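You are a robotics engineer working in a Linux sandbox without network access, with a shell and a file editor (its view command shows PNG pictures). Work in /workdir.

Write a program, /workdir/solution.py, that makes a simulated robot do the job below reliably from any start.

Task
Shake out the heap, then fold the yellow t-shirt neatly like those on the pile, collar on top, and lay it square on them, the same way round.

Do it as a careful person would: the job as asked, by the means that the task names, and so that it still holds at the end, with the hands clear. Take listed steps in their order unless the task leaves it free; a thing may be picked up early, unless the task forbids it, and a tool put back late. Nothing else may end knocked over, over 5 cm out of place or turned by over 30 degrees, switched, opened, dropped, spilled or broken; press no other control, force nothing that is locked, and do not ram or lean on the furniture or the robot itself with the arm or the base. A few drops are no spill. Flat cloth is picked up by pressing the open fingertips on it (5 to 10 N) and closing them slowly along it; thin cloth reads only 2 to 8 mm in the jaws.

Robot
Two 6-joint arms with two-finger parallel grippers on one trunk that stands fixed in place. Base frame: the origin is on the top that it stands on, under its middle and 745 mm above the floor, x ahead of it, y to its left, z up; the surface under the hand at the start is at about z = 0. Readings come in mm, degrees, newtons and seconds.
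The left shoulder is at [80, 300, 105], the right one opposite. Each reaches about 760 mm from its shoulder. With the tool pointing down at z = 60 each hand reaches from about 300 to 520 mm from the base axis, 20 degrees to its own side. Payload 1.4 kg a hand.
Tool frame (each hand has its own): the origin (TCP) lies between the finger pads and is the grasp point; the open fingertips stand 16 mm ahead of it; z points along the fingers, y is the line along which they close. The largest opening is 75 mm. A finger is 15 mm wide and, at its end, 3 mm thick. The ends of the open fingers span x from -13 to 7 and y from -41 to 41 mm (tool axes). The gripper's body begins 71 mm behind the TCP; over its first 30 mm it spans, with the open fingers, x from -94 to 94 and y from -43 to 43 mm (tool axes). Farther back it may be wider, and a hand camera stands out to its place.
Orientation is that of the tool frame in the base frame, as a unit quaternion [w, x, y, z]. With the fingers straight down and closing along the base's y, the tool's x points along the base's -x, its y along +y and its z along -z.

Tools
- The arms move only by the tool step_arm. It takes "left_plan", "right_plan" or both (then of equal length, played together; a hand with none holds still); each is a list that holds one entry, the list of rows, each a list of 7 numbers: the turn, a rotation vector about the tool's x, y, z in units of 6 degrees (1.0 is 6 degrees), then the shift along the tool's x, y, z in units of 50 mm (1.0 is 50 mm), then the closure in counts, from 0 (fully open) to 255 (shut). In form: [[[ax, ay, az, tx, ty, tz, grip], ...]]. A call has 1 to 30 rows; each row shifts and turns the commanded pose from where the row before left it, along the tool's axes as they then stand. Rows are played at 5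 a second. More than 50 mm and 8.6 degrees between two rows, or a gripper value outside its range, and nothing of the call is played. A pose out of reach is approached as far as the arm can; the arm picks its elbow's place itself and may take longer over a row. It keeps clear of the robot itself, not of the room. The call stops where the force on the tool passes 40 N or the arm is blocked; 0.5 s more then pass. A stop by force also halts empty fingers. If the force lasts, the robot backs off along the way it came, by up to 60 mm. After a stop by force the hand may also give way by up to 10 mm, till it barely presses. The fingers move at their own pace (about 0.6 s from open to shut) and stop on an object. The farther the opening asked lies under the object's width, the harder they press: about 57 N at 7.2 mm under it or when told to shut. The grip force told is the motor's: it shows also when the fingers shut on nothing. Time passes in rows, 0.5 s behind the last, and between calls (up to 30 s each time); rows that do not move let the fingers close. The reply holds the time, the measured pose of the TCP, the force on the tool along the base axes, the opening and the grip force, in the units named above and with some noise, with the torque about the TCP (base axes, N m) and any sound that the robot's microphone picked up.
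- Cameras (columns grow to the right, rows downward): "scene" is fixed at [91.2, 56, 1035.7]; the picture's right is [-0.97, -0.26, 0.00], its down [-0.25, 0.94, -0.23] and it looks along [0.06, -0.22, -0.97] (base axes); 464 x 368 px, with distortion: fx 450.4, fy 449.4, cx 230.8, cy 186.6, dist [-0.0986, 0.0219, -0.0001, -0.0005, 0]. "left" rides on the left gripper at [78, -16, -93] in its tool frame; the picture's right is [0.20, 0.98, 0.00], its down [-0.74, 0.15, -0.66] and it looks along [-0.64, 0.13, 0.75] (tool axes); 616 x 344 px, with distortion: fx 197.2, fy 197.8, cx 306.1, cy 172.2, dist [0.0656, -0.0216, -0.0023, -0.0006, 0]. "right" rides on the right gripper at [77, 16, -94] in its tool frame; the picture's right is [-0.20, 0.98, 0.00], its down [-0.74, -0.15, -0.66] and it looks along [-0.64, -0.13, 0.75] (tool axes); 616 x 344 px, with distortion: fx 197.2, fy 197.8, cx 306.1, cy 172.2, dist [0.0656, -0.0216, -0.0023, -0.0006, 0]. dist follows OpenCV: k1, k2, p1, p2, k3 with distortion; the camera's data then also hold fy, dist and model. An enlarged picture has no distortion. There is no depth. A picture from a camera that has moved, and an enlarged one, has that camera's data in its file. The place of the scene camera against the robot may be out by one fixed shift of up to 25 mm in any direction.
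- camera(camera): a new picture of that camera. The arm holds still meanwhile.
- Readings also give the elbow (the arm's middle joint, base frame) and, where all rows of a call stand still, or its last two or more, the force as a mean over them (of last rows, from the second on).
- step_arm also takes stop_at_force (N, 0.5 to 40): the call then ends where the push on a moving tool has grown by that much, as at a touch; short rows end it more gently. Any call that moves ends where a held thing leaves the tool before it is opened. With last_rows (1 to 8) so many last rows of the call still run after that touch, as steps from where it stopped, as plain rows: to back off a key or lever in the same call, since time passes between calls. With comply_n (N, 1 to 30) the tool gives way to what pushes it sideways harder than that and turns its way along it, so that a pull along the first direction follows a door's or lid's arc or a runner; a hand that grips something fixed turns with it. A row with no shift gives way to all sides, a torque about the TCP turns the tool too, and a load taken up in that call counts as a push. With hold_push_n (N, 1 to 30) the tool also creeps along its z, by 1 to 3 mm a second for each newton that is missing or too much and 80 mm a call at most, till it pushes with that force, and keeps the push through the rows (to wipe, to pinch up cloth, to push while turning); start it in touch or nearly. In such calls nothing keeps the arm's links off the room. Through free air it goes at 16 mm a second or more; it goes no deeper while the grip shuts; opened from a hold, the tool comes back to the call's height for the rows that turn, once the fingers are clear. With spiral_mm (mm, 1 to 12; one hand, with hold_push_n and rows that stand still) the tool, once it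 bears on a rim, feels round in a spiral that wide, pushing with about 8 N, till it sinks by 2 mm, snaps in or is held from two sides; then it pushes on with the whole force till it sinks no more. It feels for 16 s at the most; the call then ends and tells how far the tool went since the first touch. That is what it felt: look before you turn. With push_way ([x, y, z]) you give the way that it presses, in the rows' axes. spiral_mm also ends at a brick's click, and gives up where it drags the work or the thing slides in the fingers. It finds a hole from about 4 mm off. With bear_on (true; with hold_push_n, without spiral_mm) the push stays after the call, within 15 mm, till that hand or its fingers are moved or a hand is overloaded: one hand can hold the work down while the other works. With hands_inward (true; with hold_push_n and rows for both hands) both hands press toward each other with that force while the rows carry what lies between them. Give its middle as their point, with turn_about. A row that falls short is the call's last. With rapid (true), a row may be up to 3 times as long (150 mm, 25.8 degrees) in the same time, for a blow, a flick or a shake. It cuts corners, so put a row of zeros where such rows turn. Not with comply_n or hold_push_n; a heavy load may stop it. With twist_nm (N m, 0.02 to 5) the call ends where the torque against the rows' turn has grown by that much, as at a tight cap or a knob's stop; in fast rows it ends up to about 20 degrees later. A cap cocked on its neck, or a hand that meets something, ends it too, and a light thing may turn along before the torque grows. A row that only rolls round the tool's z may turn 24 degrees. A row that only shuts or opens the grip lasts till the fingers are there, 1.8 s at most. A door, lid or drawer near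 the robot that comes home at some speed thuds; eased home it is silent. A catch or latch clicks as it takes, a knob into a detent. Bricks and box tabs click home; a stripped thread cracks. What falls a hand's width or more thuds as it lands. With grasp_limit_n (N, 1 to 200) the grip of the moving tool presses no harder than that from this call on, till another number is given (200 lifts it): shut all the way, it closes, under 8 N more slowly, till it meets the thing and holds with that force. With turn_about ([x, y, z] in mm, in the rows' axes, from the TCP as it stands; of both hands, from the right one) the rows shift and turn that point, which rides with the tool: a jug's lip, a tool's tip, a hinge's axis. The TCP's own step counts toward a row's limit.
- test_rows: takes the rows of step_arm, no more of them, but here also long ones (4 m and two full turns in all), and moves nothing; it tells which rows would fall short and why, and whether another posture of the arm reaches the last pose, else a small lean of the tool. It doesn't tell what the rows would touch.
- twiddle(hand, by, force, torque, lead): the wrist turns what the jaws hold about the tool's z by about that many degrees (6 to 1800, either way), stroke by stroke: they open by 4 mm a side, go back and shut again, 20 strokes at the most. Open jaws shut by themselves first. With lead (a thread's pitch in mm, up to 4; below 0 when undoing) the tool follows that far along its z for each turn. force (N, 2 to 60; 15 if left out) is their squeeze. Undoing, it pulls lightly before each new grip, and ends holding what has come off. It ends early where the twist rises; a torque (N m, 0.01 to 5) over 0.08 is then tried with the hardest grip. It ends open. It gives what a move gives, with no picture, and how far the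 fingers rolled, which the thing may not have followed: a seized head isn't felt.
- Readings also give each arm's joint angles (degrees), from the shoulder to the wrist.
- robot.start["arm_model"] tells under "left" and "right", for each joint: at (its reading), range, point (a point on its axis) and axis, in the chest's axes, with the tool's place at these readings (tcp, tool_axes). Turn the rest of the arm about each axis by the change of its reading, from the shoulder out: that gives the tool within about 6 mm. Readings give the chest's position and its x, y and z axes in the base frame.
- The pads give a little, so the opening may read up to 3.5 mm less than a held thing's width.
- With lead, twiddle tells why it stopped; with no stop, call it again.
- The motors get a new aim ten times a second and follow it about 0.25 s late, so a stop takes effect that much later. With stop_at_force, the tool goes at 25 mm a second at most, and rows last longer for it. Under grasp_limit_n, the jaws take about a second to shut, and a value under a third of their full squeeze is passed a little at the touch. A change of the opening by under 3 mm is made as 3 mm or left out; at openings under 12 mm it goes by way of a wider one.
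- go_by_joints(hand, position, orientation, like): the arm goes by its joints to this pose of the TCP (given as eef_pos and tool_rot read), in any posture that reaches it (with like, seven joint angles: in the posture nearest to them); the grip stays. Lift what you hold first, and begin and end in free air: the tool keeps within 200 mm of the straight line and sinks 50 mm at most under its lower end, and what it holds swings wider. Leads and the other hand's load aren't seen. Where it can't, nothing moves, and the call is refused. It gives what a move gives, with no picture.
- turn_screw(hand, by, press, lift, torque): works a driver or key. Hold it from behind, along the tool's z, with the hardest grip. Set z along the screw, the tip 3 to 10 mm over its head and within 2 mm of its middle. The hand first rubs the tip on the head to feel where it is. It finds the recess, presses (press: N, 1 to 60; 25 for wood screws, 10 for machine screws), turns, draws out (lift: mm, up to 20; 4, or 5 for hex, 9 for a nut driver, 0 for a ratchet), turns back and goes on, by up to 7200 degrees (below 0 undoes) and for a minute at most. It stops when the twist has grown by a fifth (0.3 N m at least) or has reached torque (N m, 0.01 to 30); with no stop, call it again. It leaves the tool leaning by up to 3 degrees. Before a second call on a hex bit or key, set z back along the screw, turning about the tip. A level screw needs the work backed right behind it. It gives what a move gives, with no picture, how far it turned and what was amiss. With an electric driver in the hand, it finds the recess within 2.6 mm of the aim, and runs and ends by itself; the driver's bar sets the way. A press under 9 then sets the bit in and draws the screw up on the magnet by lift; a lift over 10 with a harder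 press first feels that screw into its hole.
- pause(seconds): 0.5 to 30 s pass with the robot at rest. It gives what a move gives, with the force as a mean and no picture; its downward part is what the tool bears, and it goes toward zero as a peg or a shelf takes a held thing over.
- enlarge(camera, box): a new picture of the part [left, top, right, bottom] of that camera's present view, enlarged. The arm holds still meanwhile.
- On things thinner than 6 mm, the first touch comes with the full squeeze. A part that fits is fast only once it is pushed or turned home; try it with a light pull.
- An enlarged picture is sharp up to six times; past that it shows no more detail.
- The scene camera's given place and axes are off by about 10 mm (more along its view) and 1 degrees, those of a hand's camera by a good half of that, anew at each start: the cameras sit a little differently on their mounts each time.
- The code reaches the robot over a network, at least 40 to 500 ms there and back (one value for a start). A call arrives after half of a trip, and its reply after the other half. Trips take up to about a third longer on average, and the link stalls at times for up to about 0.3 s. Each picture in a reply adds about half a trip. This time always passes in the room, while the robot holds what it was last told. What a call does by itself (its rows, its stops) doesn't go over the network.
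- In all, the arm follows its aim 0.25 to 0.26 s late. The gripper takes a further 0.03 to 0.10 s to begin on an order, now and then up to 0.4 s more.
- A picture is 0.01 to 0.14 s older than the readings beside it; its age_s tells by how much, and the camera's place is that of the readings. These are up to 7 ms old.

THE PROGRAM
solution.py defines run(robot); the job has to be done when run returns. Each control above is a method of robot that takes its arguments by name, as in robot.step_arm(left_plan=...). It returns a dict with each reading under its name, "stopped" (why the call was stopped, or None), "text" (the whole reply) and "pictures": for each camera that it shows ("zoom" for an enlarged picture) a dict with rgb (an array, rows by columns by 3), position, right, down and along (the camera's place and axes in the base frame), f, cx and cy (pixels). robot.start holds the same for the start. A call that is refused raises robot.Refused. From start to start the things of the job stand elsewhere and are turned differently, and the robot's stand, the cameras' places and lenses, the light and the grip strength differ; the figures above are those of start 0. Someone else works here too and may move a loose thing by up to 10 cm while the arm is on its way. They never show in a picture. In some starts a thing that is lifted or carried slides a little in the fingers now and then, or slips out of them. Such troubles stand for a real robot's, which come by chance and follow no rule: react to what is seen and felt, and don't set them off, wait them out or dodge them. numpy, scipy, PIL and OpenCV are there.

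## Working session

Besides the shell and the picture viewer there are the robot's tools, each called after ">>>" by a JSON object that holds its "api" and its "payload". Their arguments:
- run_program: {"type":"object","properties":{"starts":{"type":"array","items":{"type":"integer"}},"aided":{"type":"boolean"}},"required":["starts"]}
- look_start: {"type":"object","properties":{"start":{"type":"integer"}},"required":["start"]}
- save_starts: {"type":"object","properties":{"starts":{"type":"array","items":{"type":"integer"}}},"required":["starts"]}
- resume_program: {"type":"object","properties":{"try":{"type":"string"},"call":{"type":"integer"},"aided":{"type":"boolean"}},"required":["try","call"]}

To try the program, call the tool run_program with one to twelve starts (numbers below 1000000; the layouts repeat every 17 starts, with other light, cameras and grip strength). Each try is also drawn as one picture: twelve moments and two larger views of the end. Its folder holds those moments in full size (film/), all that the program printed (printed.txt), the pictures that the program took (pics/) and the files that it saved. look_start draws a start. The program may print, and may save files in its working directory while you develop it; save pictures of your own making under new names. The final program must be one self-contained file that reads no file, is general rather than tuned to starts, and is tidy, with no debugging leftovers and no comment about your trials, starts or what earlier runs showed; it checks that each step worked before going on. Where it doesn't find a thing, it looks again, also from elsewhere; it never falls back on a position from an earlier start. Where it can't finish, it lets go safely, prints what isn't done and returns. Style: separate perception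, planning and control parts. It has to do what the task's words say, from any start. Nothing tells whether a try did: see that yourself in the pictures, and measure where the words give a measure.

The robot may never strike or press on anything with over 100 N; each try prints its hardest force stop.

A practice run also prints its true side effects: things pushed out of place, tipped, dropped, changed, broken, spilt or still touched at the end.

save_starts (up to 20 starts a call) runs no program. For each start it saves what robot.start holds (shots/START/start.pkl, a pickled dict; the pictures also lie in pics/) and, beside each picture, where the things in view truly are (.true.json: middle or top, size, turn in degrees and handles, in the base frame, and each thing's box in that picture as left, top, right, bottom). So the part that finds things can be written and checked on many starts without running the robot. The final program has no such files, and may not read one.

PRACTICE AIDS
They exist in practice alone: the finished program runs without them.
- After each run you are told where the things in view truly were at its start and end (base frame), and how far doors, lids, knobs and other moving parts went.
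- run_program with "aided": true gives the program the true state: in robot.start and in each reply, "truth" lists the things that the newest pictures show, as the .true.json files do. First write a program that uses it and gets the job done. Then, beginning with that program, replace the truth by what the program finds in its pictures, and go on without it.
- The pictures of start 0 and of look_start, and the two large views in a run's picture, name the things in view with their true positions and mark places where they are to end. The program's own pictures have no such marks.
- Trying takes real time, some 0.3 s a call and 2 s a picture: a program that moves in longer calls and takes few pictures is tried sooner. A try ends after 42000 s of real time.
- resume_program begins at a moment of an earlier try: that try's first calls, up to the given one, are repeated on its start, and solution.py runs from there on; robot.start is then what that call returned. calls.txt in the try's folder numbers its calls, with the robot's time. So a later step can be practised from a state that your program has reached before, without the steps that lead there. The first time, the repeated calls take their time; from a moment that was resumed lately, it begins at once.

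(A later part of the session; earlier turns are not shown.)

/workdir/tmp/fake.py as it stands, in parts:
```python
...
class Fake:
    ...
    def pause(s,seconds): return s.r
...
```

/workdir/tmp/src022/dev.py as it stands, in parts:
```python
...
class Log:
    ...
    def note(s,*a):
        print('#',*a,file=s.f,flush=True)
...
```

```bash
cd /workdir; ls runs | tail -14; ls runs/022_start12 | head -60; grep -n "located\|pile\|goal" -B1 runs/022_start12/log.txt | cut -c1-150 | head -60; head -5 runs/022_start12/calls.txt
```

```text
021_start6
021_start7
022_start1
022_start10
022_start12
022_start13
022_start15
022_start16
022_start2
022_start3
022_start4
022_start6
022_start7
022_start9
calls.txt
film
film.png
keep.pkl
log.txt
map_072_cuff.png
map_115_cuff.png
map_128_p1.png
map_138_hem.png
map_173_hem.png
map_186_p2.png
map_196_side.png
map_214_p3.png
map_224_side.png
map_237_tuck.png
map_255_p4.png
map_262_half.png
map_266_pile.png
map_276_pile.png
map_290_p5.png
map_298_top.png
map_318_top.png
maps.pkl
pics
printed.txt
probe_1_held_left.jpg
probe_1_held_right.jpg
probe_1_opened_left.jpg
probe_1_opened_right.jpg
probe_1_pinched_left.jpg
probe_1_pinched_right.jpg
probe_2_held_left.jpg
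probe_2_held_right.jpg
probe_2_opened_left.jpg
probe_2_opened_right.jpg
probe_2_pinched_left.jpg
probe_2_pinched_right.jpg
probe_3_held_left.jpg
probe_3_held_right.jpg
probe_3_opened_left.jpg
probe_3_opened_right.jpg
probe_3_pinched_left.jpg
probe_3_pinched_right.jpg
probe_4_held_left.jpg
probe_4_held_right.jpg
probe_4_opened_left.jpg
probe_4_opened_right.jpg
probe_4_pinched_left.jpg
probe_4_pinched_right.jpg
probe_4_top_left.jpg
probe_4_top_right.jpg
probe_5_held_left.jpg
probe_5_held_right.jpg
probe_5_opened_left.jpg
probe_5_opened_right.jpg
probe_5_pinched_left.jpg
probe_5_pinched_right.jpg
probe_5_spread_right.jpg
recs.pkl
solution.py
6-5 camera real=16 t=None camera=right TRUE own=[[227, 5, 2], [216, 96, 2], [192, 129, 1], [196, -54, 1]] neck=[75, 75, 2] open=0.2 top=73.0
7:# pile at [ 349.4 -451.4] 29450.0 [ 355.3 -552.1]
--
79-72 enlarge real=1171 t=None camera=scene box=[172, 175, 317, 290] TRUE own=[[519, -211, 2], [524, 115, 7], [237, 206, 2], [305, -254, 1]] neck=[355
80:# located cuff [517.4 -38.2] -179.4 0.78 105688.0
--
124-115 enlarge real=1310 t=None camera=scene box=[172, 175, 317, 290] TRUE own=[[519, -211, 2], [524, 115, 7], [237, 206, 2], [305, -254, 1]] neck=[3
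125:# located cuff [513.7 -46.5] 179.1 0.97 105048.0
--
153-138 enlarge real=1730 t=None camera=scene box=[156, 171, 301, 286] TRUE own=[[176, -157, 7], [172, 144, 10], [520, 159, 17], [517, -233, 2]] neck=
154:# located hem [166.3   5.7] -1.3 0.74 135274.0
--
190-173 enlarge real=1837 t=None camera=scene box=[156, 171, 301, 286] TRUE own=[[176, -157, 7], [172, 144, 10], [520, 159, 17], [517, -233, 2]] neck=
191:# located hem [168.2   6.3] -1.8 0.74 136496.0
--
218-196 enlarge real=2369 t=None camera=scene box=[142, 178, 287, 293] TRUE own=[[183, -22, 9], [173, 150, 9], [520, 157, 17], [511, 36, 22]] neck=[56
219:# located side [153.4   4.1] -0.5 0.75 106563.0
--
252-224 enlarge real=3043 t=None camera=scene box=[146, 167, 291, 282] TRUE own=[[179, -8, 6], [168, 46, 16], [510, 18, 9], [503, 34, 14]] neck=[573, 
253:# located side [147.7   6.1] -0.2 0.7 72863.0
--
269-237 enlarge real=3237 t=None camera=scene box=[146, 167, 291, 282] TRUE own=[[179, -8, 6], [170, 38, 8], [507, 13, 9], [504, 32, 16]] neck=[569, 1
270:# located tuck [148.5   5.7] -0.3 0.8 72734.0
--
300-262 enlarge real=4077 t=None camera=scene box=[93, 103, 238, 218] TRUE own=[[510, -24, 15], [493, 33, 11], [425, 7, 9], [427, 30, 8]] neck=[509, 8
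301:# located half [ 79.9 -31.9] 5.9 0.85 41318.0
--
305-266 camera real=4094 t=None camera=right TRUE own=[[510, -24, 15], [493, 33, 11], [425, 7, 9], [427, 30, 8]] neck=[509, 8, 2] open=0.28 top=47.0
306:# pile [ 321.7 -568.5] 173.2 0.95 35110.0 [288.1   0.6] [('t-s', 400.0, -2.0, 47.0), ('pin', 333.0, -559.0, 84.0), ('gre', 323.0, -557.0, 81.0), (
307:# goal [ 365.1 -246.1] 176.0
--
317-276 enlarge real=4183 t=None camera=scene box=[175, 41, 320, 156] TRUE own=[[510, -24, 15], [493, 33, 11], [425, 7, 9], [427, 30, 8]] neck=[509, 8
318:# pile [ 368.5 -252. ] 176.5 0.97 36050.0 [287.2   1.7] [('t-s', 400.0, -2.0, 47.0), ('pin', 385.0, -250.0, 86.0), ('gre', 374.0, -250.0, 84.0), (
1 2.6 s step_arm
2 3.0 s camera
3 4.1 s camera
4 6.8 s step_arm
5 7.1 s camera
```

```bash
cd /workdir; cat src/b_sight.py; cat tmp/maps.py tmp/lm.py tmp/ed.py tmp/dry.sh tmp/fake.py
```

```text
from a_head import *
# =============================================================================
# Perception: cameras and the map of the table
# =============================================================================


class View:
    """A picture with its camera, whose place is corrected by a turn and a shift."""

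    def __init__(self, picture, turn=np.eye(3), shift=np.zeros(3)):
        self.rgb = np.ascontiguousarray(picture["rgb"])
        self.position = turn @ picture["position"] + shift
        self.axes = np.array([picture["right"], picture["down"], picture["along"]]) @ turn.T
        self.focal = np.array([picture["f"], picture.get("fy", picture["f"])])
        self.centre = np.array([picture["cx"], picture["cy"]])
        self.dist = np.array(picture.get("dist", np.zeros(5)), float)
        self.size = np.array(self.rgb.shape[1::-1])
        self.fingertips = None

    def pixels(self, points):
        """Where points show in the picture; those that the camera cannot see lie far outside it."""
        x, y, z = np.moveaxis((np.asarray(points) - self.position) @ self.axes.T, -1, 0)
        x, y = x / np.maximum(z, 1.0), y / np.maximum(z, 1.0)
        k1, k2, p1, p2, k3 = self.dist
        r2 = x * x + y * y
        scale = 1 + r2 * (k1 + r2 * (k2 + r2 * k3))
        bent = np.stack([x * scale + 2 * p1 * x * y + p2 * (r2 + 2 * x * x),
                         y * scale + 2 * p2 * x * y + p1 * (r2 + 2 * y * y)], -1)
        return np.where(((r2 < 3.2) & (z > 1))[..., None], bent * self.focal + self.centre, -1000.0)

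    def clear(self, pixels, margin=0.0):
        """Which pixels lie within the picture, and not on the fingers of the hand that took it."""
        within = ((pixels >= margin) & (pixels <= self.size - 1 - margin)).all(-1)
        if self.fingertips is None:
            return within
        aside, below = np.moveaxis(pixels[..., None, :] - self.fingertips, -1, 0)
        return within & ~((below > -8).any(-1) & (aside * [-1, 1] < 10 + 1.1 * np.maximum(below, 0)).all(-1))

    def shows(self, points, margin=0.0):
        return self.clear(self.pixels(points), margin)

    def rays(self, pixels):
        flat = (np.asarray(pixels, float).reshape(-1, 1, 2) - self.centre) / self.focal
        flat = cv2.undistortPoints(flat, np.eye(3), self.dist).reshape(-1, 2)
        return flat @ self.axes[:2] + self.axes[2]

    def sample(self, points):
        return cv2.remap(self.rgb, self.pixels(points).astype(np.float32), None, cv2.INTER_LINEAR, borderMode=cv2.BORDER_REPLICATE)


def hue_mask(rgb, hues, saturation, value=45):
    h, s, v = np.moveaxis(cv2.cvtColor(rgb.astype(np.float32), cv2.COLOR_RGB2HSV), -1, 0)
    return ((h - hues[0]) % 360 < (hues[1] - hues[0]) % 360) & (s > saturation) & (v > value)


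def yellow(rgb):
    """The yellow cloth; the hue that parts it from wood follows the picture's colour cast."""
    plain = rgb[hue_mask(rgb, (38, 72), 0.47) & (rgb.max(-1) < 252)]
    hue = np.median(cv2.cvtColor(plain[None].astype(np.float32), cv2.COLOR_RGB2HSV)[0, :, 0]) if len(plain) else 47.0
    return hue_mask(rgb, (hue - 7, 80), 0.27)


def pink(rgb):
    red, green, blue = np.moveaxis(rgb / np.maximum(rgb.max(-1, keepdims=True), 1).astype(np.float32), -1, 0)
    return (red + blue - 2 * green > np.interp(rgb.max(-1), [60, 110, 250], [0.6, 0.2, 0.08])) & (blue > green - 0.02)


MAP_ORIGIN, MAP_SHAPE = np.array([-140.0, -900.0]), (840, 1800)


def at_height(points, z):
    return np.insert(np.asarray(points, float), 2, z, axis=-1)


def lookup(image, points):
    """The values of a map of the table at these points."""
    cells = np.clip(np.round(np.asarray(points)[..., :2] - MAP_ORIGIN), 0, np.subtract(MAP_SHAPE, 1)).astype(int)
    return image[cells[..., 0], cells[..., 1]]


def disk(radius):
    return cv2.getStructuringElement(cv2.MORPH_ELLIPSE, (2 * radius + 1, 2 * radius + 1))


def largest_patch(mask):
    labels, count = ndimage.label(mask)
    return labels == np.bincount(labels.ravel())[1:].argmax() + 1 if count else np.zeros(mask.shape, bool)


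def depth_within(mask):
    return cv2.distanceTransform(mask.astype(np.uint8), cv2.DIST_L2, 5)


def without_specks(mask):
    return cv2.morphologyEx(mask.astype(np.uint8), cv2.MORPH_OPEN, disk(2)) > 0


class TableMap:
    """The level z from above, one cell a mm, put together from one camera's views; later views cover earlier ones."""

    def __init__(self, views, z=4.0):
        points = at_height(np.moveaxis(np.indices(MAP_SHAPE), 0, -1) + MAP_ORIGIN, z)
        self.rgb, self.seen = np.zeros(MAP_SHAPE + (3,), np.uint8), np.zeros(MAP_SHAPE, bool)
        for view in views:
            rows, columns = np.nonzero(view.shows(points[::12, ::12], -12))
            if len(rows):
                part = np.s_[12 * rows.min():12 * rows.max() + 12, 12 * columns.min():12 * columns.max() + 12]
                shown = view.shows(points[part], 1)
                self.rgb[part][shown], self.seen[part][shown] = view.sample(points[part])[shown], True

    def masks(self, colour):
        """What is seen, what is cloth of that colour, and what is blue like the flower printed on it."""
        smooth = cv2.GaussianBlur(self.rgb, (0, 0), 1.0)
        fabric = without_specks(colour(smooth))
        petals = without_specks(hue_mask(smooth, (205, 265), 0.33, 60)) & (depth_within(~fabric) < 45)
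        return np.array([self.seen, fabric | petals, without_specks(hue_mask(smooth, (200, 262), 0.2, 60))])


class Patch:
    """The largest patch of a mask on the map: its outline, and how far inside it each cell lies."""

    def __init__(self, mask, seen, name):
        mask = largest_patch(cv2.morphologyEx((mask & seen).astype(np.uint8), cv2.MORPH_CLOSE, disk(2)))
        if mask.sum() < 1500:
            raise Setback(f"the {name} is not in view")
        contour = max(cv2.findContours(mask.astype(np.uint8), cv2.RETR_EXTERNAL, cv2.CHAIN_APPROX_NONE)[0], key=len)
        self.mask = cv2.fillPoly(np.zeros(MAP_SHAPE, np.uint8), [contour], 1) > 0
        self.seen = depth_within(seen) > 4
        self.outline = contour[:, 0, ::-1] + MAP_ORIGIN
        self.area = float(self.mask.sum())
        self.centre = np.argwhere(self.mask).mean(0) + MAP_ORIGIN
        self.inside = depth_within(self.mask) - depth_within(~self.mask)

    def tips(self, radius):
        """Corners of the outline as (point, outward direction, share of their surroundings that is covered)."""
        around = np.argwhere(disk(radius))[::3] - radius
        covered = lookup(self.mask, self.outline[:, None] + around)
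        share = ndimage.gaussian_filter1d(covered.mean(1), 2, mode="wrap")
        hidden = ndimage.maximum_filter1d(~lookup(self.seen, self.outline), radius, mode="wrap")
        sharpest = np.flatnonzero((share == ndimage.minimum_filter1d(share, 45, mode="wrap")) & (share < 0.44) & ~hidden)
        return [(self.outline[k], -unit(around[covered[k]].mean(0)), share[k]) for k in sorted(sharpest, key=share.item)]

    def edge(self, point, outward, breadth=6.0, reach=60.0):
        """Where the outline lies farthest out near a point; the point itself if that is out of view."""
        along, across = turned(self.outline - point, -bearing(outward)).T
        near = np.flatnonzero((abs(along) < reach) & (abs(across) < breadth))
        if not len(near):
            return point
        found = self.outline[near[along[near] > along[near].max() - 3]].mean(0)
        return found if lookup(self.seen, found) else point


class Cloth(Patch):
    """A shirt of the given colour, and the middle of its print if that shows; later maps fill the gaps of earlier ones."""

    def __init__(self, maps, colour=yellow):
        masks = maps[0].masks(colour)
        self.rgb = maps[0].rgb.copy()  # DEV
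        for more in maps[1:]:
            gaps = (depth_within(masks[0]) < 4) & more.seen
            self.rgb[gaps] = more.rgb[gaps]  # DEV
            masks = np.where(gaps, more.masks(colour), masks)
        seen, fabric, blue = masks
        super().__init__(fabric, seen, colour.__name__ + " shirt")
        petals = np.argwhere(largest_patch(blue & self.mask))
        self.flower = petals.mean(0) + MAP_ORIGIN if len(petals) > 1500 else None

    def has_left(self, table):
        """Whether a newer map shows the yellow shirt reaching well beyond this outline."""
        shirt = ndimage.binary_propagation(self.inside > 15, mask=table.masks(yellow)[1])
        return (shirt & (self.inside < -12) & self.seen).sum() > 1500
# maps.py RUNGLOB [namepattern] [cols] [scale] [x0 x1 y0 y1]
import sys,glob,fnmatch; sys.path.insert(0,'/workdir/src')
from b_sight import *
from dev import stream
a=sys.argv; pats=(a[2] if len(a)>2 else '*').split(','); cols=int(a[3]) if len(a)>3 else 4; sc=float(a[4]) if len(a)>4 else .5
x0,x1,y0,y1=map(int,a[5:9]) if len(a)>5 else (60,640,-380,380)
ds=[]
for g in a[1].split(','): ds+=sorted(glob.glob('/workdir/tmp/'+g if g[0] in 'fs' else f'/workdir/runs/{g}' + ('' if 'start' in g else '_*')),key=lambda r:int(r.split('start')[-1].split('_')[0]))
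def px(p): return (int((y1-p[1])*sc),int((x1-p[0])*sc))
ims=[]
for d in ds:
    try: M=stream(d+'/maps.pkl')
    except FileNotFoundError: continue
    if pats==['last']: M=M[-1:]
    for f,marks,lines,truth in M:
        if pats!=['last'] and not any(fnmatch.fnmatch(f,f'*{p}*') for p in pats): continue
        im=cv2.imread(d+'/'+f); X=700; Y=480
        im=cv2.resize(im[X-x1:X-x0,Y-y1:Y-y0],None,fx=sc,fy=sc,interpolation=cv2.INTER_AREA if sc<1 else cv2.INTER_CUBIC)
        for l in lines[1:]: cv2.polylines(im,[np.array([px(p) for p in l])],True,(255,0,255),1)
        for p in marks: cv2.circle(im,px(p),2,(0,0,255),-1)
        tx=d.split('start')[-1]+' '+f[4:-4]
        for t in truth or []:
            if 'yellow' in t['name']:
                tx+=f" {t['lies_open']}"
                for p,n in zip(t['own_corners']+[t['neck']],'hiBAN'): u=px(p); cv2.putText(im,n,(u[0]-4,u[1]+4),0,.4,(200,0,0),1)
        cv2.putText(im,tx,(3,14),0,.5,(0,0,255),1); ims.append(im)
while len(ims)%cols: ims.append(ims[0]*0)
cv2.imwrite('/workdir/tmp/a.png',np.vstack([np.hstack(ims[i:i+cols]) for i in range(0,len(ims),cols)]))
import sys,glob,time; sys.path.insert(0,'/workdir/src')
from g_shirt import *
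from dev import stream
class T(TableMap):
    def __init__(s): pass
def load(f):
    t=T(); t.rgb=np.zeros(MAP_SHAPE+(3,),np.uint8); t.rgb[120:,420:1380]=cv2.imread(f)[::-1,::-1,::-1]; t.seen=ndimage.binary_closing(t.rgb.max(-1)>0,iterations=2); return t
def each(pat,names=None):
    for d in sorted(glob.glob('/workdir/runs/'+pat),key=lambda r:(r.split('_')[0],int(r.split('start')[-1].split('_')[0]))):
        try: M=stream(d+'/maps.pkl')
        except FileNotFoundError: continue
        for f,marks,lines,truth in M:
            if names and f[8:-4] not in names: continue
            y=[t for t in truth or [] if 'yellow' in t['name']]
            yield d.split('/')[-1]+' '+f[4:-4],load(d+'/'+f),y[0] if y else None
class Sheet:
    def __init__(s,sc=.5,box=(60,640,-380,380)): s.ims=[]; s.sc=sc; s.box=box
    def add(s,rgb,text='',pts=(),pts2=(),box=None):
        x0,x1,y0,y1=[int(v) for v in (box if box is not None else s.box)]; P=400
        im=np.pad(rgb,((P,P),(P,P),(0,0)))[x0+140+P:x1+140+P,y0+900+P:y1+900+P][::-1,::-1,::-1]
        im=cv2.resize(np.ascontiguousarray(im),None,fx=s.sc,fy=s.sc,interpolation=cv2.INTER_AREA if s.sc<1 else cv2.INTER_CUBIC)
        for q,c,r in ((pts,(0,0,255),1),(pts2,(255,0,0),3)):
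            for p in q: cv2.circle(im,(int((y1-p[1]-.5)*s.sc),int((x1-p[0]-.5)*s.sc)),r,c,-1)
        for k,t in enumerate(text.split('\n')): cv2.putText(im,t,(3,14+14*k),0,.45,(0,0,200),1)
        s.ims.append(im)
    def save(s,cols=4,name='a'):
        h=max(i.shape[0] for i in s.ims); w=max(i.shape[1] for i in s.ims); ims=[np.pad(i,((0,h-i.shape[0]),(0,w-i.shape[1]),(0,0))) for i in s.ims]
        while len(ims)%cols: ims.append(ims[0]*0)
        cv2.imwrite(f'/workdir/tmp/{name}.png',np.vstack([np.hstack(ims[i:i+cols]) for i in range(0,len(ims),cols)]))
import json,pickle
def picture(f):
    p={k:(np.array(v) if isinstance(v,list) else v) for k,v in json.load(open(f[:-4]+'.json')).items()}; p['rgb']=cv2.imread(f)[...,::-1]; return p
def side_of(s): return 1 if s%17 in (3,4,6,7,9,10,14,16) else -1
def synth(points,F,flower=False):
    t=T(); t.rgb=np.full(MAP_SHAPE+(3,),150,np.uint8); t.seen=np.ones(MAP_SHAPE,bool)
    cv2.fillPoly(t.rgb,[(F.place(points)-MAP_ORIGIN)[:,::-1].round().astype(np.int32)],(240,200,50))
    if flower: cv2.circle(t.rgb,tuple(int(v) for v in (F.place(FLOWER)-MAP_ORIGIN)[::-1]),35,(90,110,230),-1)
    return Cloth([t])
np.set_printoptions(precision=1,suppress=True,linewidth=200)
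def explain(C,now,paths,every=2):
    from c_reach import joint_angles,tool_axes,linkage,BALL_RADII,JOINT_LIMITS
    n=len(next(iter(paths.values())))
    for k in range(0,n,every):
        o=''; B={}; bad=False
        for h in SIDE:
            p=paths[h][k] if h in paths else now[h]; a,room=joint_angles(h,p[:3],tool_axes(p)); B[h]=linkage(h,a)[2]; d=np.degrees(a); m=np.minimum(d-JOINT_LIMITS[0],JOINT_LIMITS[1]-d)
            cl=C.clearance(h,B[h]); bad|=min(m.min(),room,cl)<0
            o+=f" {p.round().astype(int).tolist()} j{m.argmin()+1}:{m.min():.0f} rm{room:.0f} cl{cl:.0f} |"
        G=np.linalg.norm(B['left'][:,None]-B['right'],axis=-1)-BALL_RADII[:,None]-BALL_RADII
        if bad or G.min()<23 or k==0 or k>=n-every: print(k,o,round(G.min()),[int(v) for v in np.unravel_index(G.argmin(),G.shape)])
def sub(f,a,b):
    f='/workdir/src/'+f+'.py'; s=open(f).read(); assert s.count(a)==1,(f,a,s.count(a)); open(f,'w').write(s.replace(a,b))
def part(f,a,b,new):
    f='/workdir/src/'+f+'.py'; s=open(f).read(); i=s.index(a); j=s.index(b,i) if b else len(s); open(f,'w').write(s[:i]+new+s[j:])
cd /workdir; a=("$@"); n=$(( (${#a[@]}+1)/2 )); (python tmp/fake.py ${a[@]:0:n} > tmp/o1.txt 2>&1 & python tmp/fake.py ${a[@]:n} > tmp/o2.txt 2>&1; wait); cat tmp/o1.txt tmp/o2.txt | cut -c1-330
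for s in "$@"; do grep -v "lies folded\|^ *$" tmp/f_start$s/out.txt | sed "s/^/$s /" | cut -c1-200; done
import sys,os,pickle,json,time,importlib.util,numpy as np
from scipy.spatial.transform import Rotation
class Fake:
    class Refused(Exception): pass
    def __init__(s,n):
        n=n if os.path.exists(f'/workdir/shots/{n}') else n%17
        s.start=pickle.load(open(f'/workdir/shots/{n}/start.pkl','rb')); s.start['truth']=json.load(open(f'/workdir/shots/{n}/pics/000_scene.true.json'))['things']; s.r=dict(s.start); s.r['text']=''
    def step_arm(s,rapid=False,**kw):
        s.r=dict(s.r); s.r['pictures']={}; s.r['stopped']=None
        for h in ('left','right'):
            if h+'_plan' not in kw: continue
            p=np.array(s.r[h+'_eef_pos']);R=Rotation.from_quat(s.r[h+'_tool_rot'],scalar_first=True); rows=np.array(kw[h+'_plan'][0]); assert len(rows)<=30
            for w in rows:
                assert np.linalg.norm(w[:3])*6<=8.6*(3 if rapid else 1) and np.linalg.norm(w[3:6])<=(3 if rapid else 1),w
                p=p+R.apply(w[3:6]*50);R=R*Rotation.from_rotvec(w[:3]*6,degrees=True)
            if 'stop_at_force' in kw and (p+R.apply([0,0,16]))[2]<0: p[2]-=(p+R.apply([0,0,16]))[2]-1; s.r['stopped']='stopped in row 3'
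            s.r[h+'_eef_pos']=p.tolist();s.r[h+'_tool_rot']=R.as_quat(scalar_first=True).tolist();s.r[h+'_finger_gap']=max(5,round(75*(1-w[6]/255),1))
            s.r[h+'_contact_force']=[0,0,max(0,3*(-(p+R.apply([0,0,16]))[2]))]
        s.r['time_s']=round(s.r['time_s']+0.6+0.2*len(rows),1); return s.r
    def go_by_joints(s,**k): return s.r
    def pause(s,seconds): return s.r
    def camera(s,camera): return dict(text='',stopped=None,truth=s.start['truth'],pictures={camera:s.start['pictures'][camera]})
    def enlarge(s,camera,box): return dict(text='',stopped=None,truth=s.start['truth'],pictures={'zoom':s.start['pictures'][camera]})
if __name__=='__main__':
    sp=importlib.util.spec_from_file_location('sol','/workdir/solution.py');m=importlib.util.module_from_spec(sp);sp.loader.exec_module(m)
    for n in map(int,sys.argv[1:]):
        d=f'/workdir/tmp/f_start{n}';os.system('rm -rf '+d);os.makedirs(d,exist_ok=True);os.chdir(d);f=Fake(n);t=time.time()
        so=sys.stdout;sys.stdout=open('out.txt','w');m.run(f);sys.stdout=so
        L=open('log.txt').read(); print(n,'sim',f.r['time_s'],'cpu',round(time.time()-t,1),[l.strip()[:110] for l in L.strip().split('\n') if 'solution.py' in l or 'Error' in l or 'etback' in l])
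```

```bash
cd /workdir; cp solution.py tmp/sol022.py; cat > solution.py <<'E'
import sys; sys.path.insert(0,'/workdir/src')
from dev import *
@guarded
def run(robot):
    robot.note('t0',time.time())
    robot.pause(seconds=5)
    robot.note('t1',time.time())
E
```

```text
(no output)
```

>>> {"api": "run_program", "payload": {"starts": [0], "aided": true}}

```text
start 0: the program ran to its end; ended at 6 s after 1 calls; force stops 0; side effects: none; picture: runs/023_start0/film.png
truly, at the start (base frame, mm): yellow t-shirt middle [237.0, -42.0, 28.0], its own corners (two of the hem, then the upper outer ends) [[299.0, -62.0, 2.0], [273.0, 26.0, 2.0], [243.0, 54.0, 1.0], [279.0, -126.0, 1.0]], the middle of its top edge [137.0, -19.0, 2.0], 21% lying open; folded pink t-shirt middle [345.0, -627.0, 39.0], turned 105.0 degrees; folded green t-shirt middle [335.0, -640.0, 18.0], turned 102.0 degrees; shirt board middle [341.0, -633.0, 4.0], turned 103.0 degrees
truly, at the end (base frame, mm): yellow t-shirt middle [237.0, -42.0, 28.0], its own corners (two of the hem, then the upper outer ends) [[299.0, -62.0, 2.0], [273.0, 26.0, 2.0], [243.0, 54.0, 1.0], [279.0, -126.0, 1.0]], the middle of its top edge [137.0, -19.0, 2.0], 21% lying open; folded pink t-shirt middle [345.0, -627.0, 39.0], turned 105.0 degrees; folded green t-shirt middle [335.0, -640.0, 18.0], turned 102.0 degrees; shirt board middle [341.0, -633.0, 4.0], turned 103.0 degrees
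```

>>> {"api": "run_program", "payload": {"starts": [1], "aided": true}}

```text
start 1: the program ran to its end; ended at 6 s after 1 calls; force stops 0; side effects: none; picture: runs/024_start1/film.png
truly, at the start (base frame, mm): yellow t-shirt middle [217.0, -106.0, 28.0], its own corners (two of the hem, then the upper outer ends) [[277.0, -133.0, 2.0], [261.0, -42.0, 2.0], [234.0, -11.0, 1.0], [250.0, -194.0, 1.0]], the middle of its top edge [121.0, -72.0, 2.0], 21% lying open; folded pink t-shirt middle [385.0, -597.0, 39.0], turned 109.0 degrees; folded green t-shirt middle [376.0, -607.0, 18.0], turned 106.0 degrees; shirt board middle [382.0, -603.0, 4.0], turned 108.0 degrees
truly, at the end (base frame, mm): yellow t-shirt middle [217.0, -106.0, 28.0], its own corners (two of the hem, then the upper outer ends) [[277.0, -133.0, 2.0], [261.0, -42.0, 2.0], [234.0, -11.0, 1.0], [250.0, -194.0, 1.0]], the middle of its top edge [121.0, -72.0, 2.0], 21% lying open; folded pink t-shirt middle [385.0, -597.0, 39.0], turned 109.0 degrees; folded green t-shirt middle [376.0, -607.0, 18.0], turned 106.0 degrees; shirt board middle [382.0, -603.0, 4.0], turned 108.0 degrees
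```

```bash
cd /workdir; grep "# t" runs/023*/log.txt runs/024*/log.txt; cp tmp/sol022.py solution.py
```

```text
runs/023_start0/log.txt:# t0 1798804680.5284731
runs/023_start0/log.txt:# t1 1798804687.0203092
runs/024_start1/log.txt:# t0 1798804713.4053938
runs/024_start1/log.txt:# t1 1798804720.4496915
```

```bash
cd /workdir; python - <<'E'
import cv2,numpy as np
fs=['022_start12/probe_4_top_left.jpg','022_start12/probe_4_held_right.jpg','022_start2/probe_4_held_left.jpg','022_start2/probe_3_held_left.jpg']
ims=[cv2.resize(cv2.imread('runs/'+f),None,fx=1.5,fy=1.5,interpolation=cv2.INTER_CUBIC) for f in fs]
cv2.imwrite('tmp/a.png',np.vstack([np.hstack(ims[:2]),np.hstack(ims[2:])]))
E
ls runs/022_start12/film runs/017_start*/film | head -40; grep -l "map.*top\|_top" runs/017*/log.txt runs/018*/log.txt; ls runs/017*/map*top* runs/018*/map*top*
```

```text
runs/017_start0/film:
00_0s.png
01_10s.png
02_29s.png
03_42s.png
04_58s.png
05_70s.png
06_88s.png
07_101s.png
08_119s.png
09_134s.png
10_156s.png
11_166s.png

runs/017_start1/film:
00_0s.png
01_14s.png
02_25s.png
03_42s.png
04_60s.png
05_77s.png
06_88s.png
07_112s.png
08_137s.png
09_163s.png
10_172s.png
11_196s.png

runs/017_start11/film:
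00_0s.png
01_14s.png
02_31s.png
03_43s.png
04_59s.png
05_75s.png
06_92s.png
07_112s.png
08_133s.png
09_152s.png
10_173s.pngls: cannot access 'runs/017*/map*top*': No such file or directory
ls: cannot access 'runs/018*/map*top*': No such file or directory
```

View /workdir/tmp/a.png

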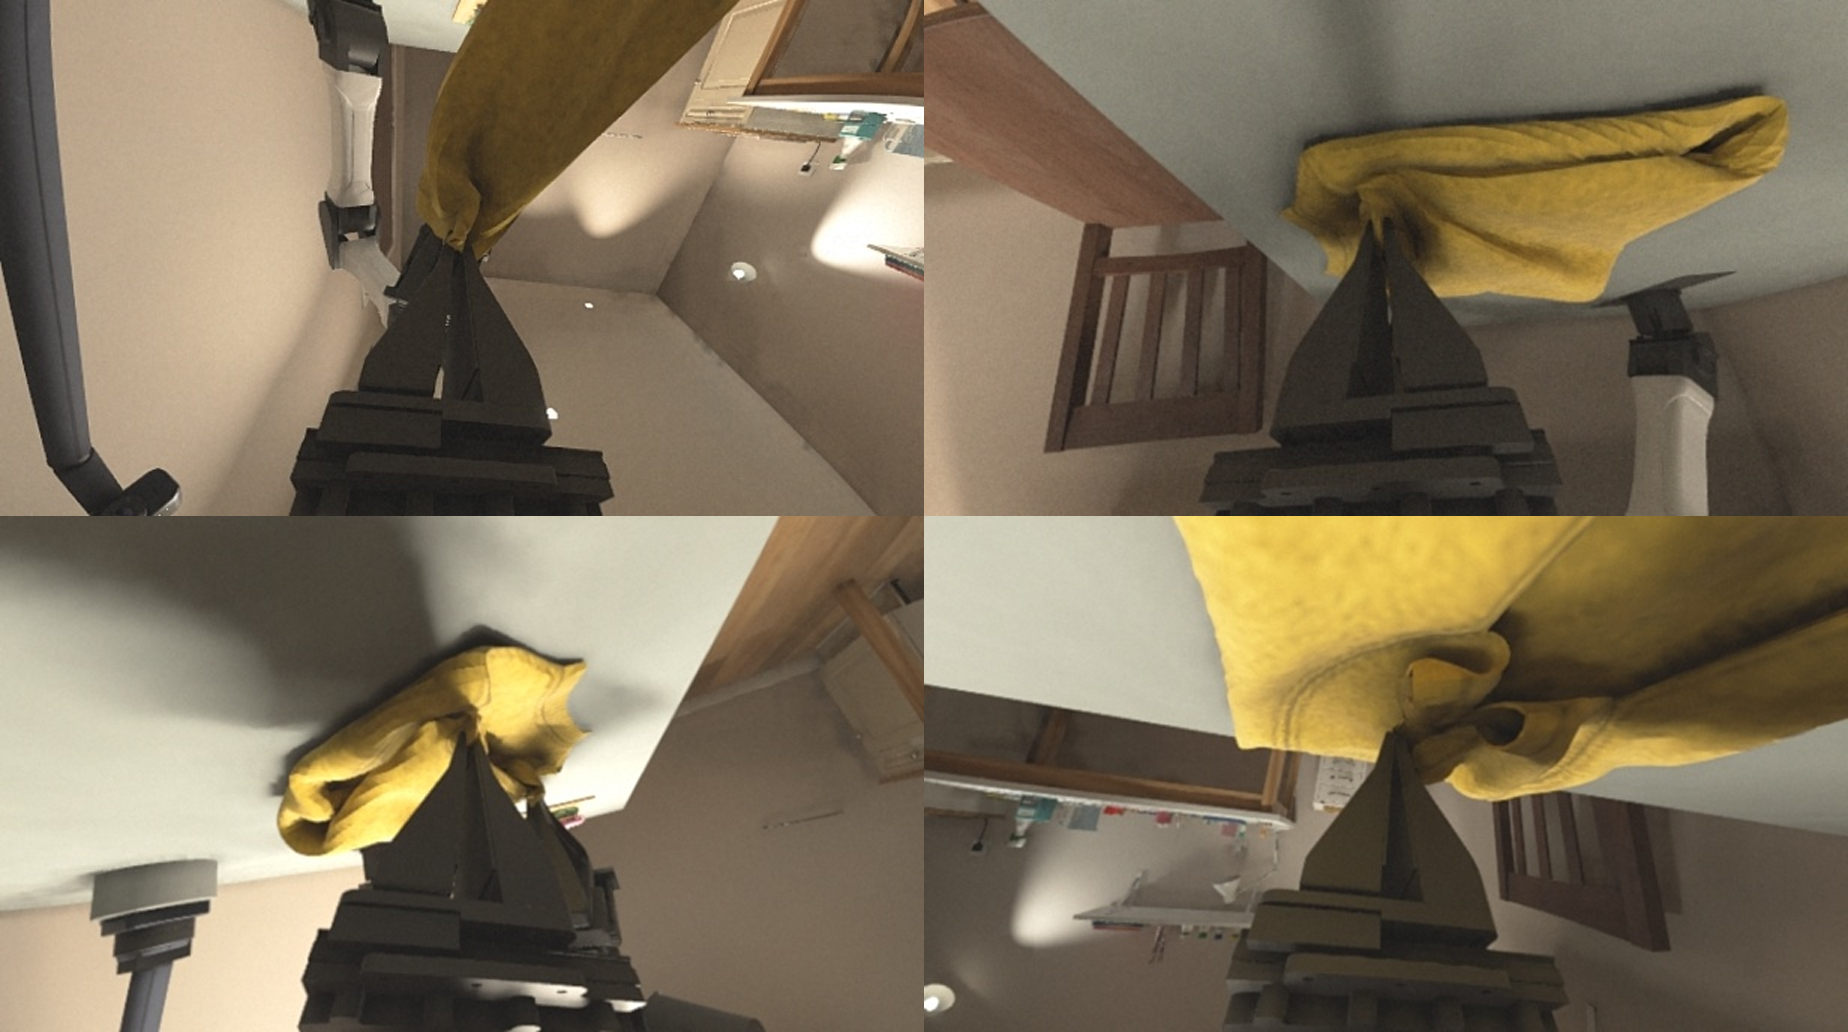

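```bash
cd /workdir; python tmp/maps.py 022_start3,022_start6,022_start7,022_start10,022_start16 sidehang,p3,side. 3 0.72 180 600 -300 320
```

```text
(no output)
```

View /workdir/tmp/a.png

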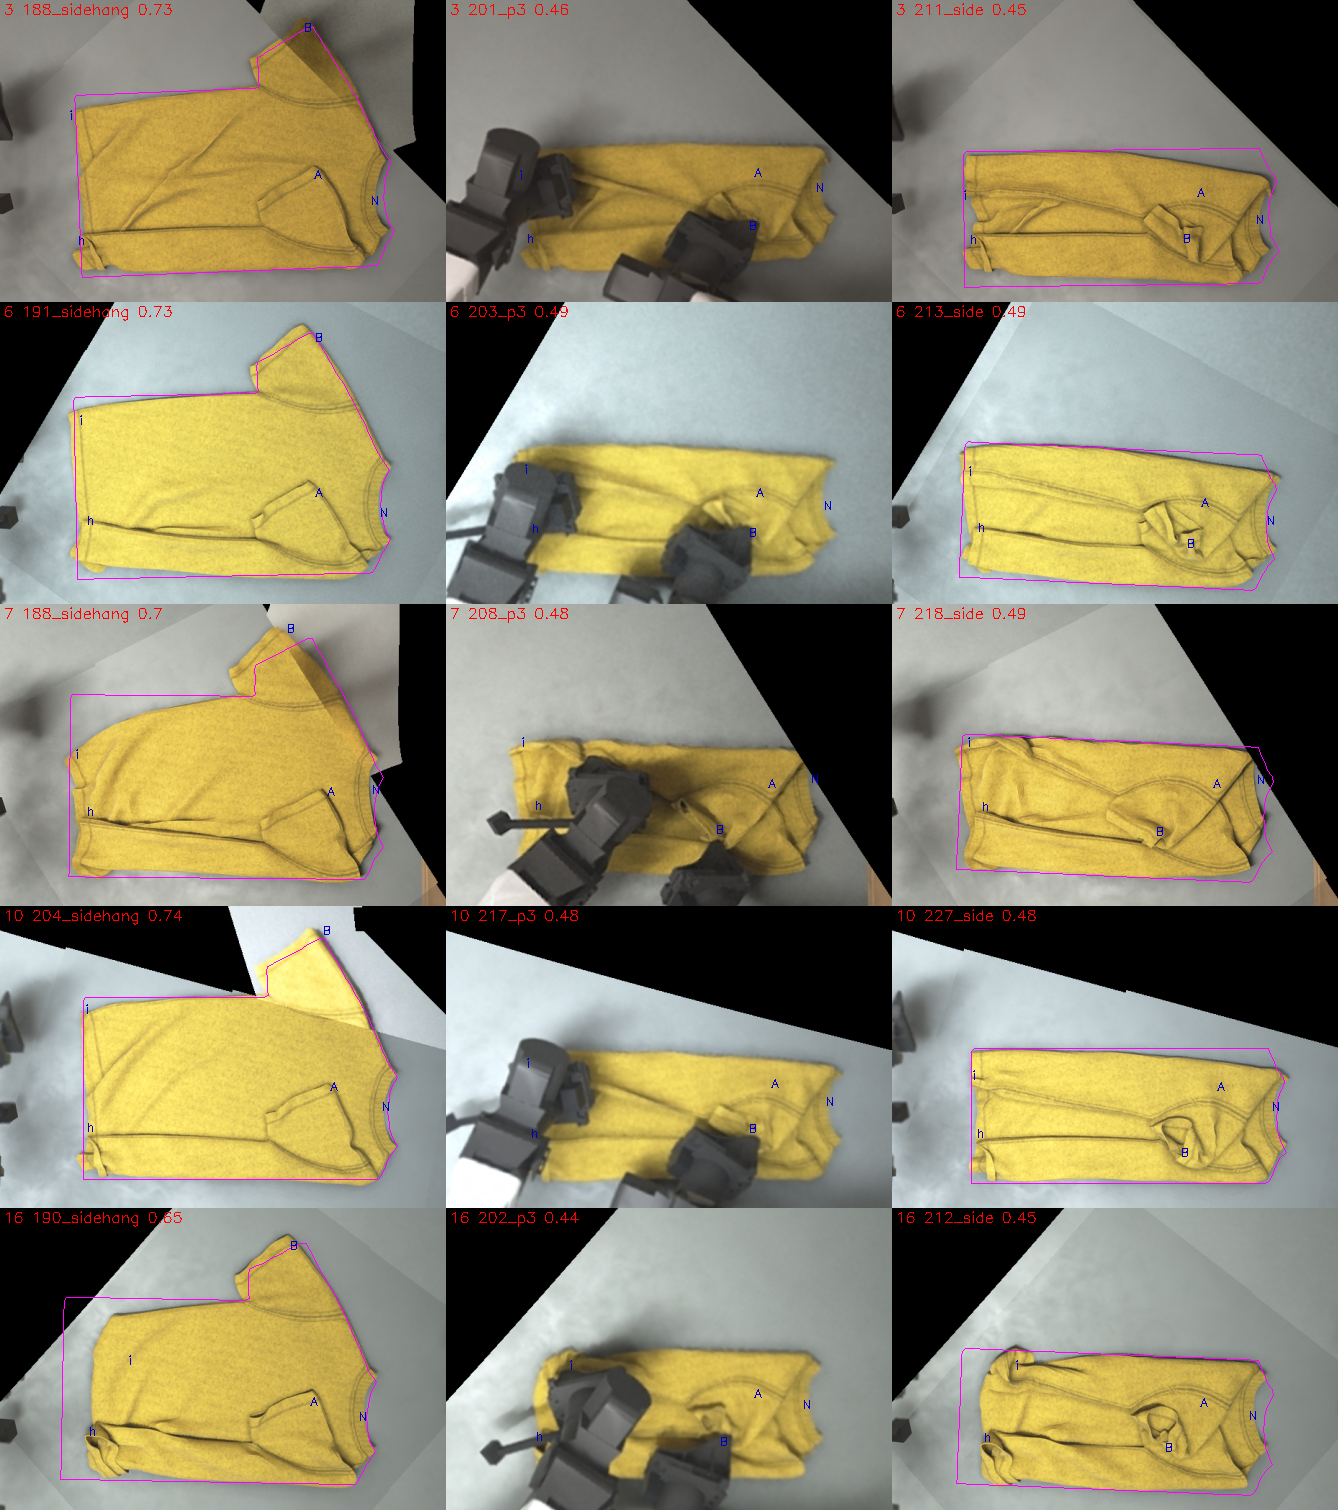

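```bash
cd /workdir; python tmp/maps.py 022_start2,022_start12,022_start15,021_start0 hem,side.,p3 5 0.62 120 640 -280 280; grep -h "# take" runs/022_start6/log.txt runs/022_start10/log.txt runs/022_start2/log.txt | sed 's/array//g; s/  */ /g' | cut -c1-260
```

```text
# take {'left': ([ 268.9, 138.5, 16.3, -111.4, -1.5, -3.7]), 'right': ([313.9, -61. , 16.3, 1.4, -4. , -0.1])} {'left': ([549.4, 223.6, 454.2, -78.9, 98.2, -27.3]), 'right': ([549.5, 29.7, 457.4, -11.2, 109.4, -22.3])}
# take {'left': ([455.1, 209. , 16.2, -88.6, -7.4, -4.2]), 'right': ([462.2, -90.5, 16.8, 91.4, -8. , 19.8])} {'left': ([549.6, 196.4, 454.2, -82. , 97.3, -20.6]), 'right': ([ 550. , -105.1, 454.2, 52.1, 96.7, -48.6])}
# take {'left': ([136. , 94.8, 16.7, -63.8, 12. , -7.5]), 'right': ([489.2, 150.2, 15.3, 36.5, 35.4, 26.2])} {'left': ([549.3, 265.6, 454.2, -74. , 99.2, -7. ]), 'right': ([ 550. , -105.1, 457. , -50. , 84.6, -72.7])}
# take {'left': ([431.9, 201. , 16.2, -88.8, -8.1, 3.8]), 'right': ([ 534.1, -101.5, 16. , 55.2, 13.9, 34.1])} {'right': ([275.1, -92.1, 24. , 55.2, 41.7, -24.1]), 'left': ([358.8, 205. , 29.1, -79.8, 21.3, -16.5])}
# take {'left': ([376.9, 196.1, 16.5, -29.6, 11.2, -20.7]), 'right': ([237.2, 181.9, 15.8, 51.4, 32.2, 20.3])} {'left': ([ 367. , -131.6, 30.8, -38.6, -6.8, -40.6]), 'right': ([ 223.7, -146.6, 32.3, 78.4, 8.8, 43.1])}
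# take {'left': ([ 222. , -109.5, 15.9, -21.8, 37.7, -2.7]), 'right': ([ 355.5, -129.9, 16.4, 41.2, 13.5, 27.1])} {'right': ([491.6, 160.2, 77.6, -57.5, 15.3, 43. ]), 'left': ([ 437.2, 297.2, 79.9, -102.5, 11.5, -31.2])}
# take {'left': ([ 154. , 108.6, 16.9, -104.4, -5. , -19.4]), 'right': ([233.6, -73.9, 16.7, -18.4, -26.6, 8.8])} {'left': ([549.4, 219.6, 454.2, -79.3, 98.1, -22.1]), 'right': ([549.6, 33.6, 455.6, -41.2, 103.1, -28.8])}
# take {'left': ([450.1, 225.8, 16.2, -85.6, -7.2, -4.6]), 'right': ([471.7, -80.1, 16.8, 85.4, -5.9, 20.5])} {'left': ([549.5, 202.9, 454.2, -81.2, 97.5, -19.3]), 'right': ([ 550. , -105.1, 454.2, 52.1, 91.3, -48.6])}
# take {'left': ([155.6, 91.2, 16.2, -76.3, 8.2, -2.1]), 'right': ([520. , 125.3, 15.3, 42. , 32.7, 29.4])} {'left': ([549.2, 273.6, 454.2, -73.1, 99.3, -5.4]), 'right': ([ 550. , -105.1, 457. , -50. , 84.6, -72.7])}
# take {'left': ([435.9, 182.9, 16.2, -90. , -8. , 4. ]), 'right': ([ 533.7, -114.3, 16. , 54. , 14.7, 33.8])} {'right': ([272.9, -99.5, 24. , 54. , 41.2, -24.9]), 'left': ([364.9, 188.5, 29.1, -81. , 20.9, -16.9])}
# take {'left': ([374.4, 182.1, 16.3, -36. , 15.3, -26.6]), 'right': ([230.6, 173.4, 15.8, 45. , 34.3, 16.6])} {'left': ([ 381.7, -132.4, 30.8, -36. , -5. , -40.9]), 'right': ([ 231.6, -151.4, 33.2, 63. , 16.3, 32.1])}
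# take {'left': ([ 241.5, -150.6, 15.9, -33. , 36.5, -10. ]), 'right': ([ 376.4, -141.4, 15.9, 48. , 15.6, 34.4])} {'right': ([469. , 93.7, 78.6, -65.9, -1.6, 47.5]), 'left': ([ 464.9, 242.6, 79.6, -119.9, 13.6, -12.4])}
# take {'left': ([256.8, 59. , 16.8, -9.4, -11.8, 2. ]), 'right': ([ 309.1, -131.3, 16.7, 70.2, 9.5, 26.3])} {'left': ([549.6, -33.6, 457.6, -26.9, 109.1, 9.4]), 'right': ([ 549.4, -219.6, 456.3, 52.7, 98.1, 22.1])}
# take {'left': ([494.8, 130.1, 16.6, -80.8, -2.9, -28.8]), 'right': ([ 495.8, -190.3, 16.6, 81.2, -3.1, 28.8])} {'left': ([550. , 105.1, 454.2, -52.1, 96.7, 48.6]), 'right': ([ 549.5, -207.9, 454.2, 80.7, 97.7, 18.4])}
# take {'left': ([ 171. , -133. , 16.6, -148.4, -28. , -7.9]), 'right': ([ 444.1, -216.9, 16.6, -4.4, 12.6, 7.1])} {'right': ([452.9, -17.7, 28.4, 4.6, 37.3, -15.1]), 'left': ([ 173.9, -29.3, 26.4, -148.4, -12.9, -47.8])}
# take {'left': ([489.7, 199.5, 16.6, -7. , 10.9, -9.4]), 'right': ([191.8, 129.6, 16. , 146. , -34.3, 13.5])} {'left': ([454. , -43. , 29.2, 2. , 36. , 1.3]), 'right': ([176.9, 66. , 26.4, 137. , -3.2, 49.4])}
# take {'left': ([ 189.3, 100.4, 15.8, -123.3, -9.3, -37. ]), 'right': ([176.1, -63.7, 16.4, 92.7, 11.9, 12.6])} {'left': ([ 455.5, 75. , 32.9, -132.3, -5.5, -32.8]), 'right': ([437.1, -95.2, 33.9, 92.7, -0.9, 20. ])}
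# take {'left': ([443.3, 61.4, 15.9, -77.4, -3.4, -37.6]), 'right': ([444. , -86.9, 16.5, 57.6, -3.3, 16.3])} {'left': ([ 296.1, -187.5, 75.3, -87.4, 49.2, -25.8]), 'right': ([ 291.6, -337. , 79.3, 38.6, 34.4, 27.4])}
```

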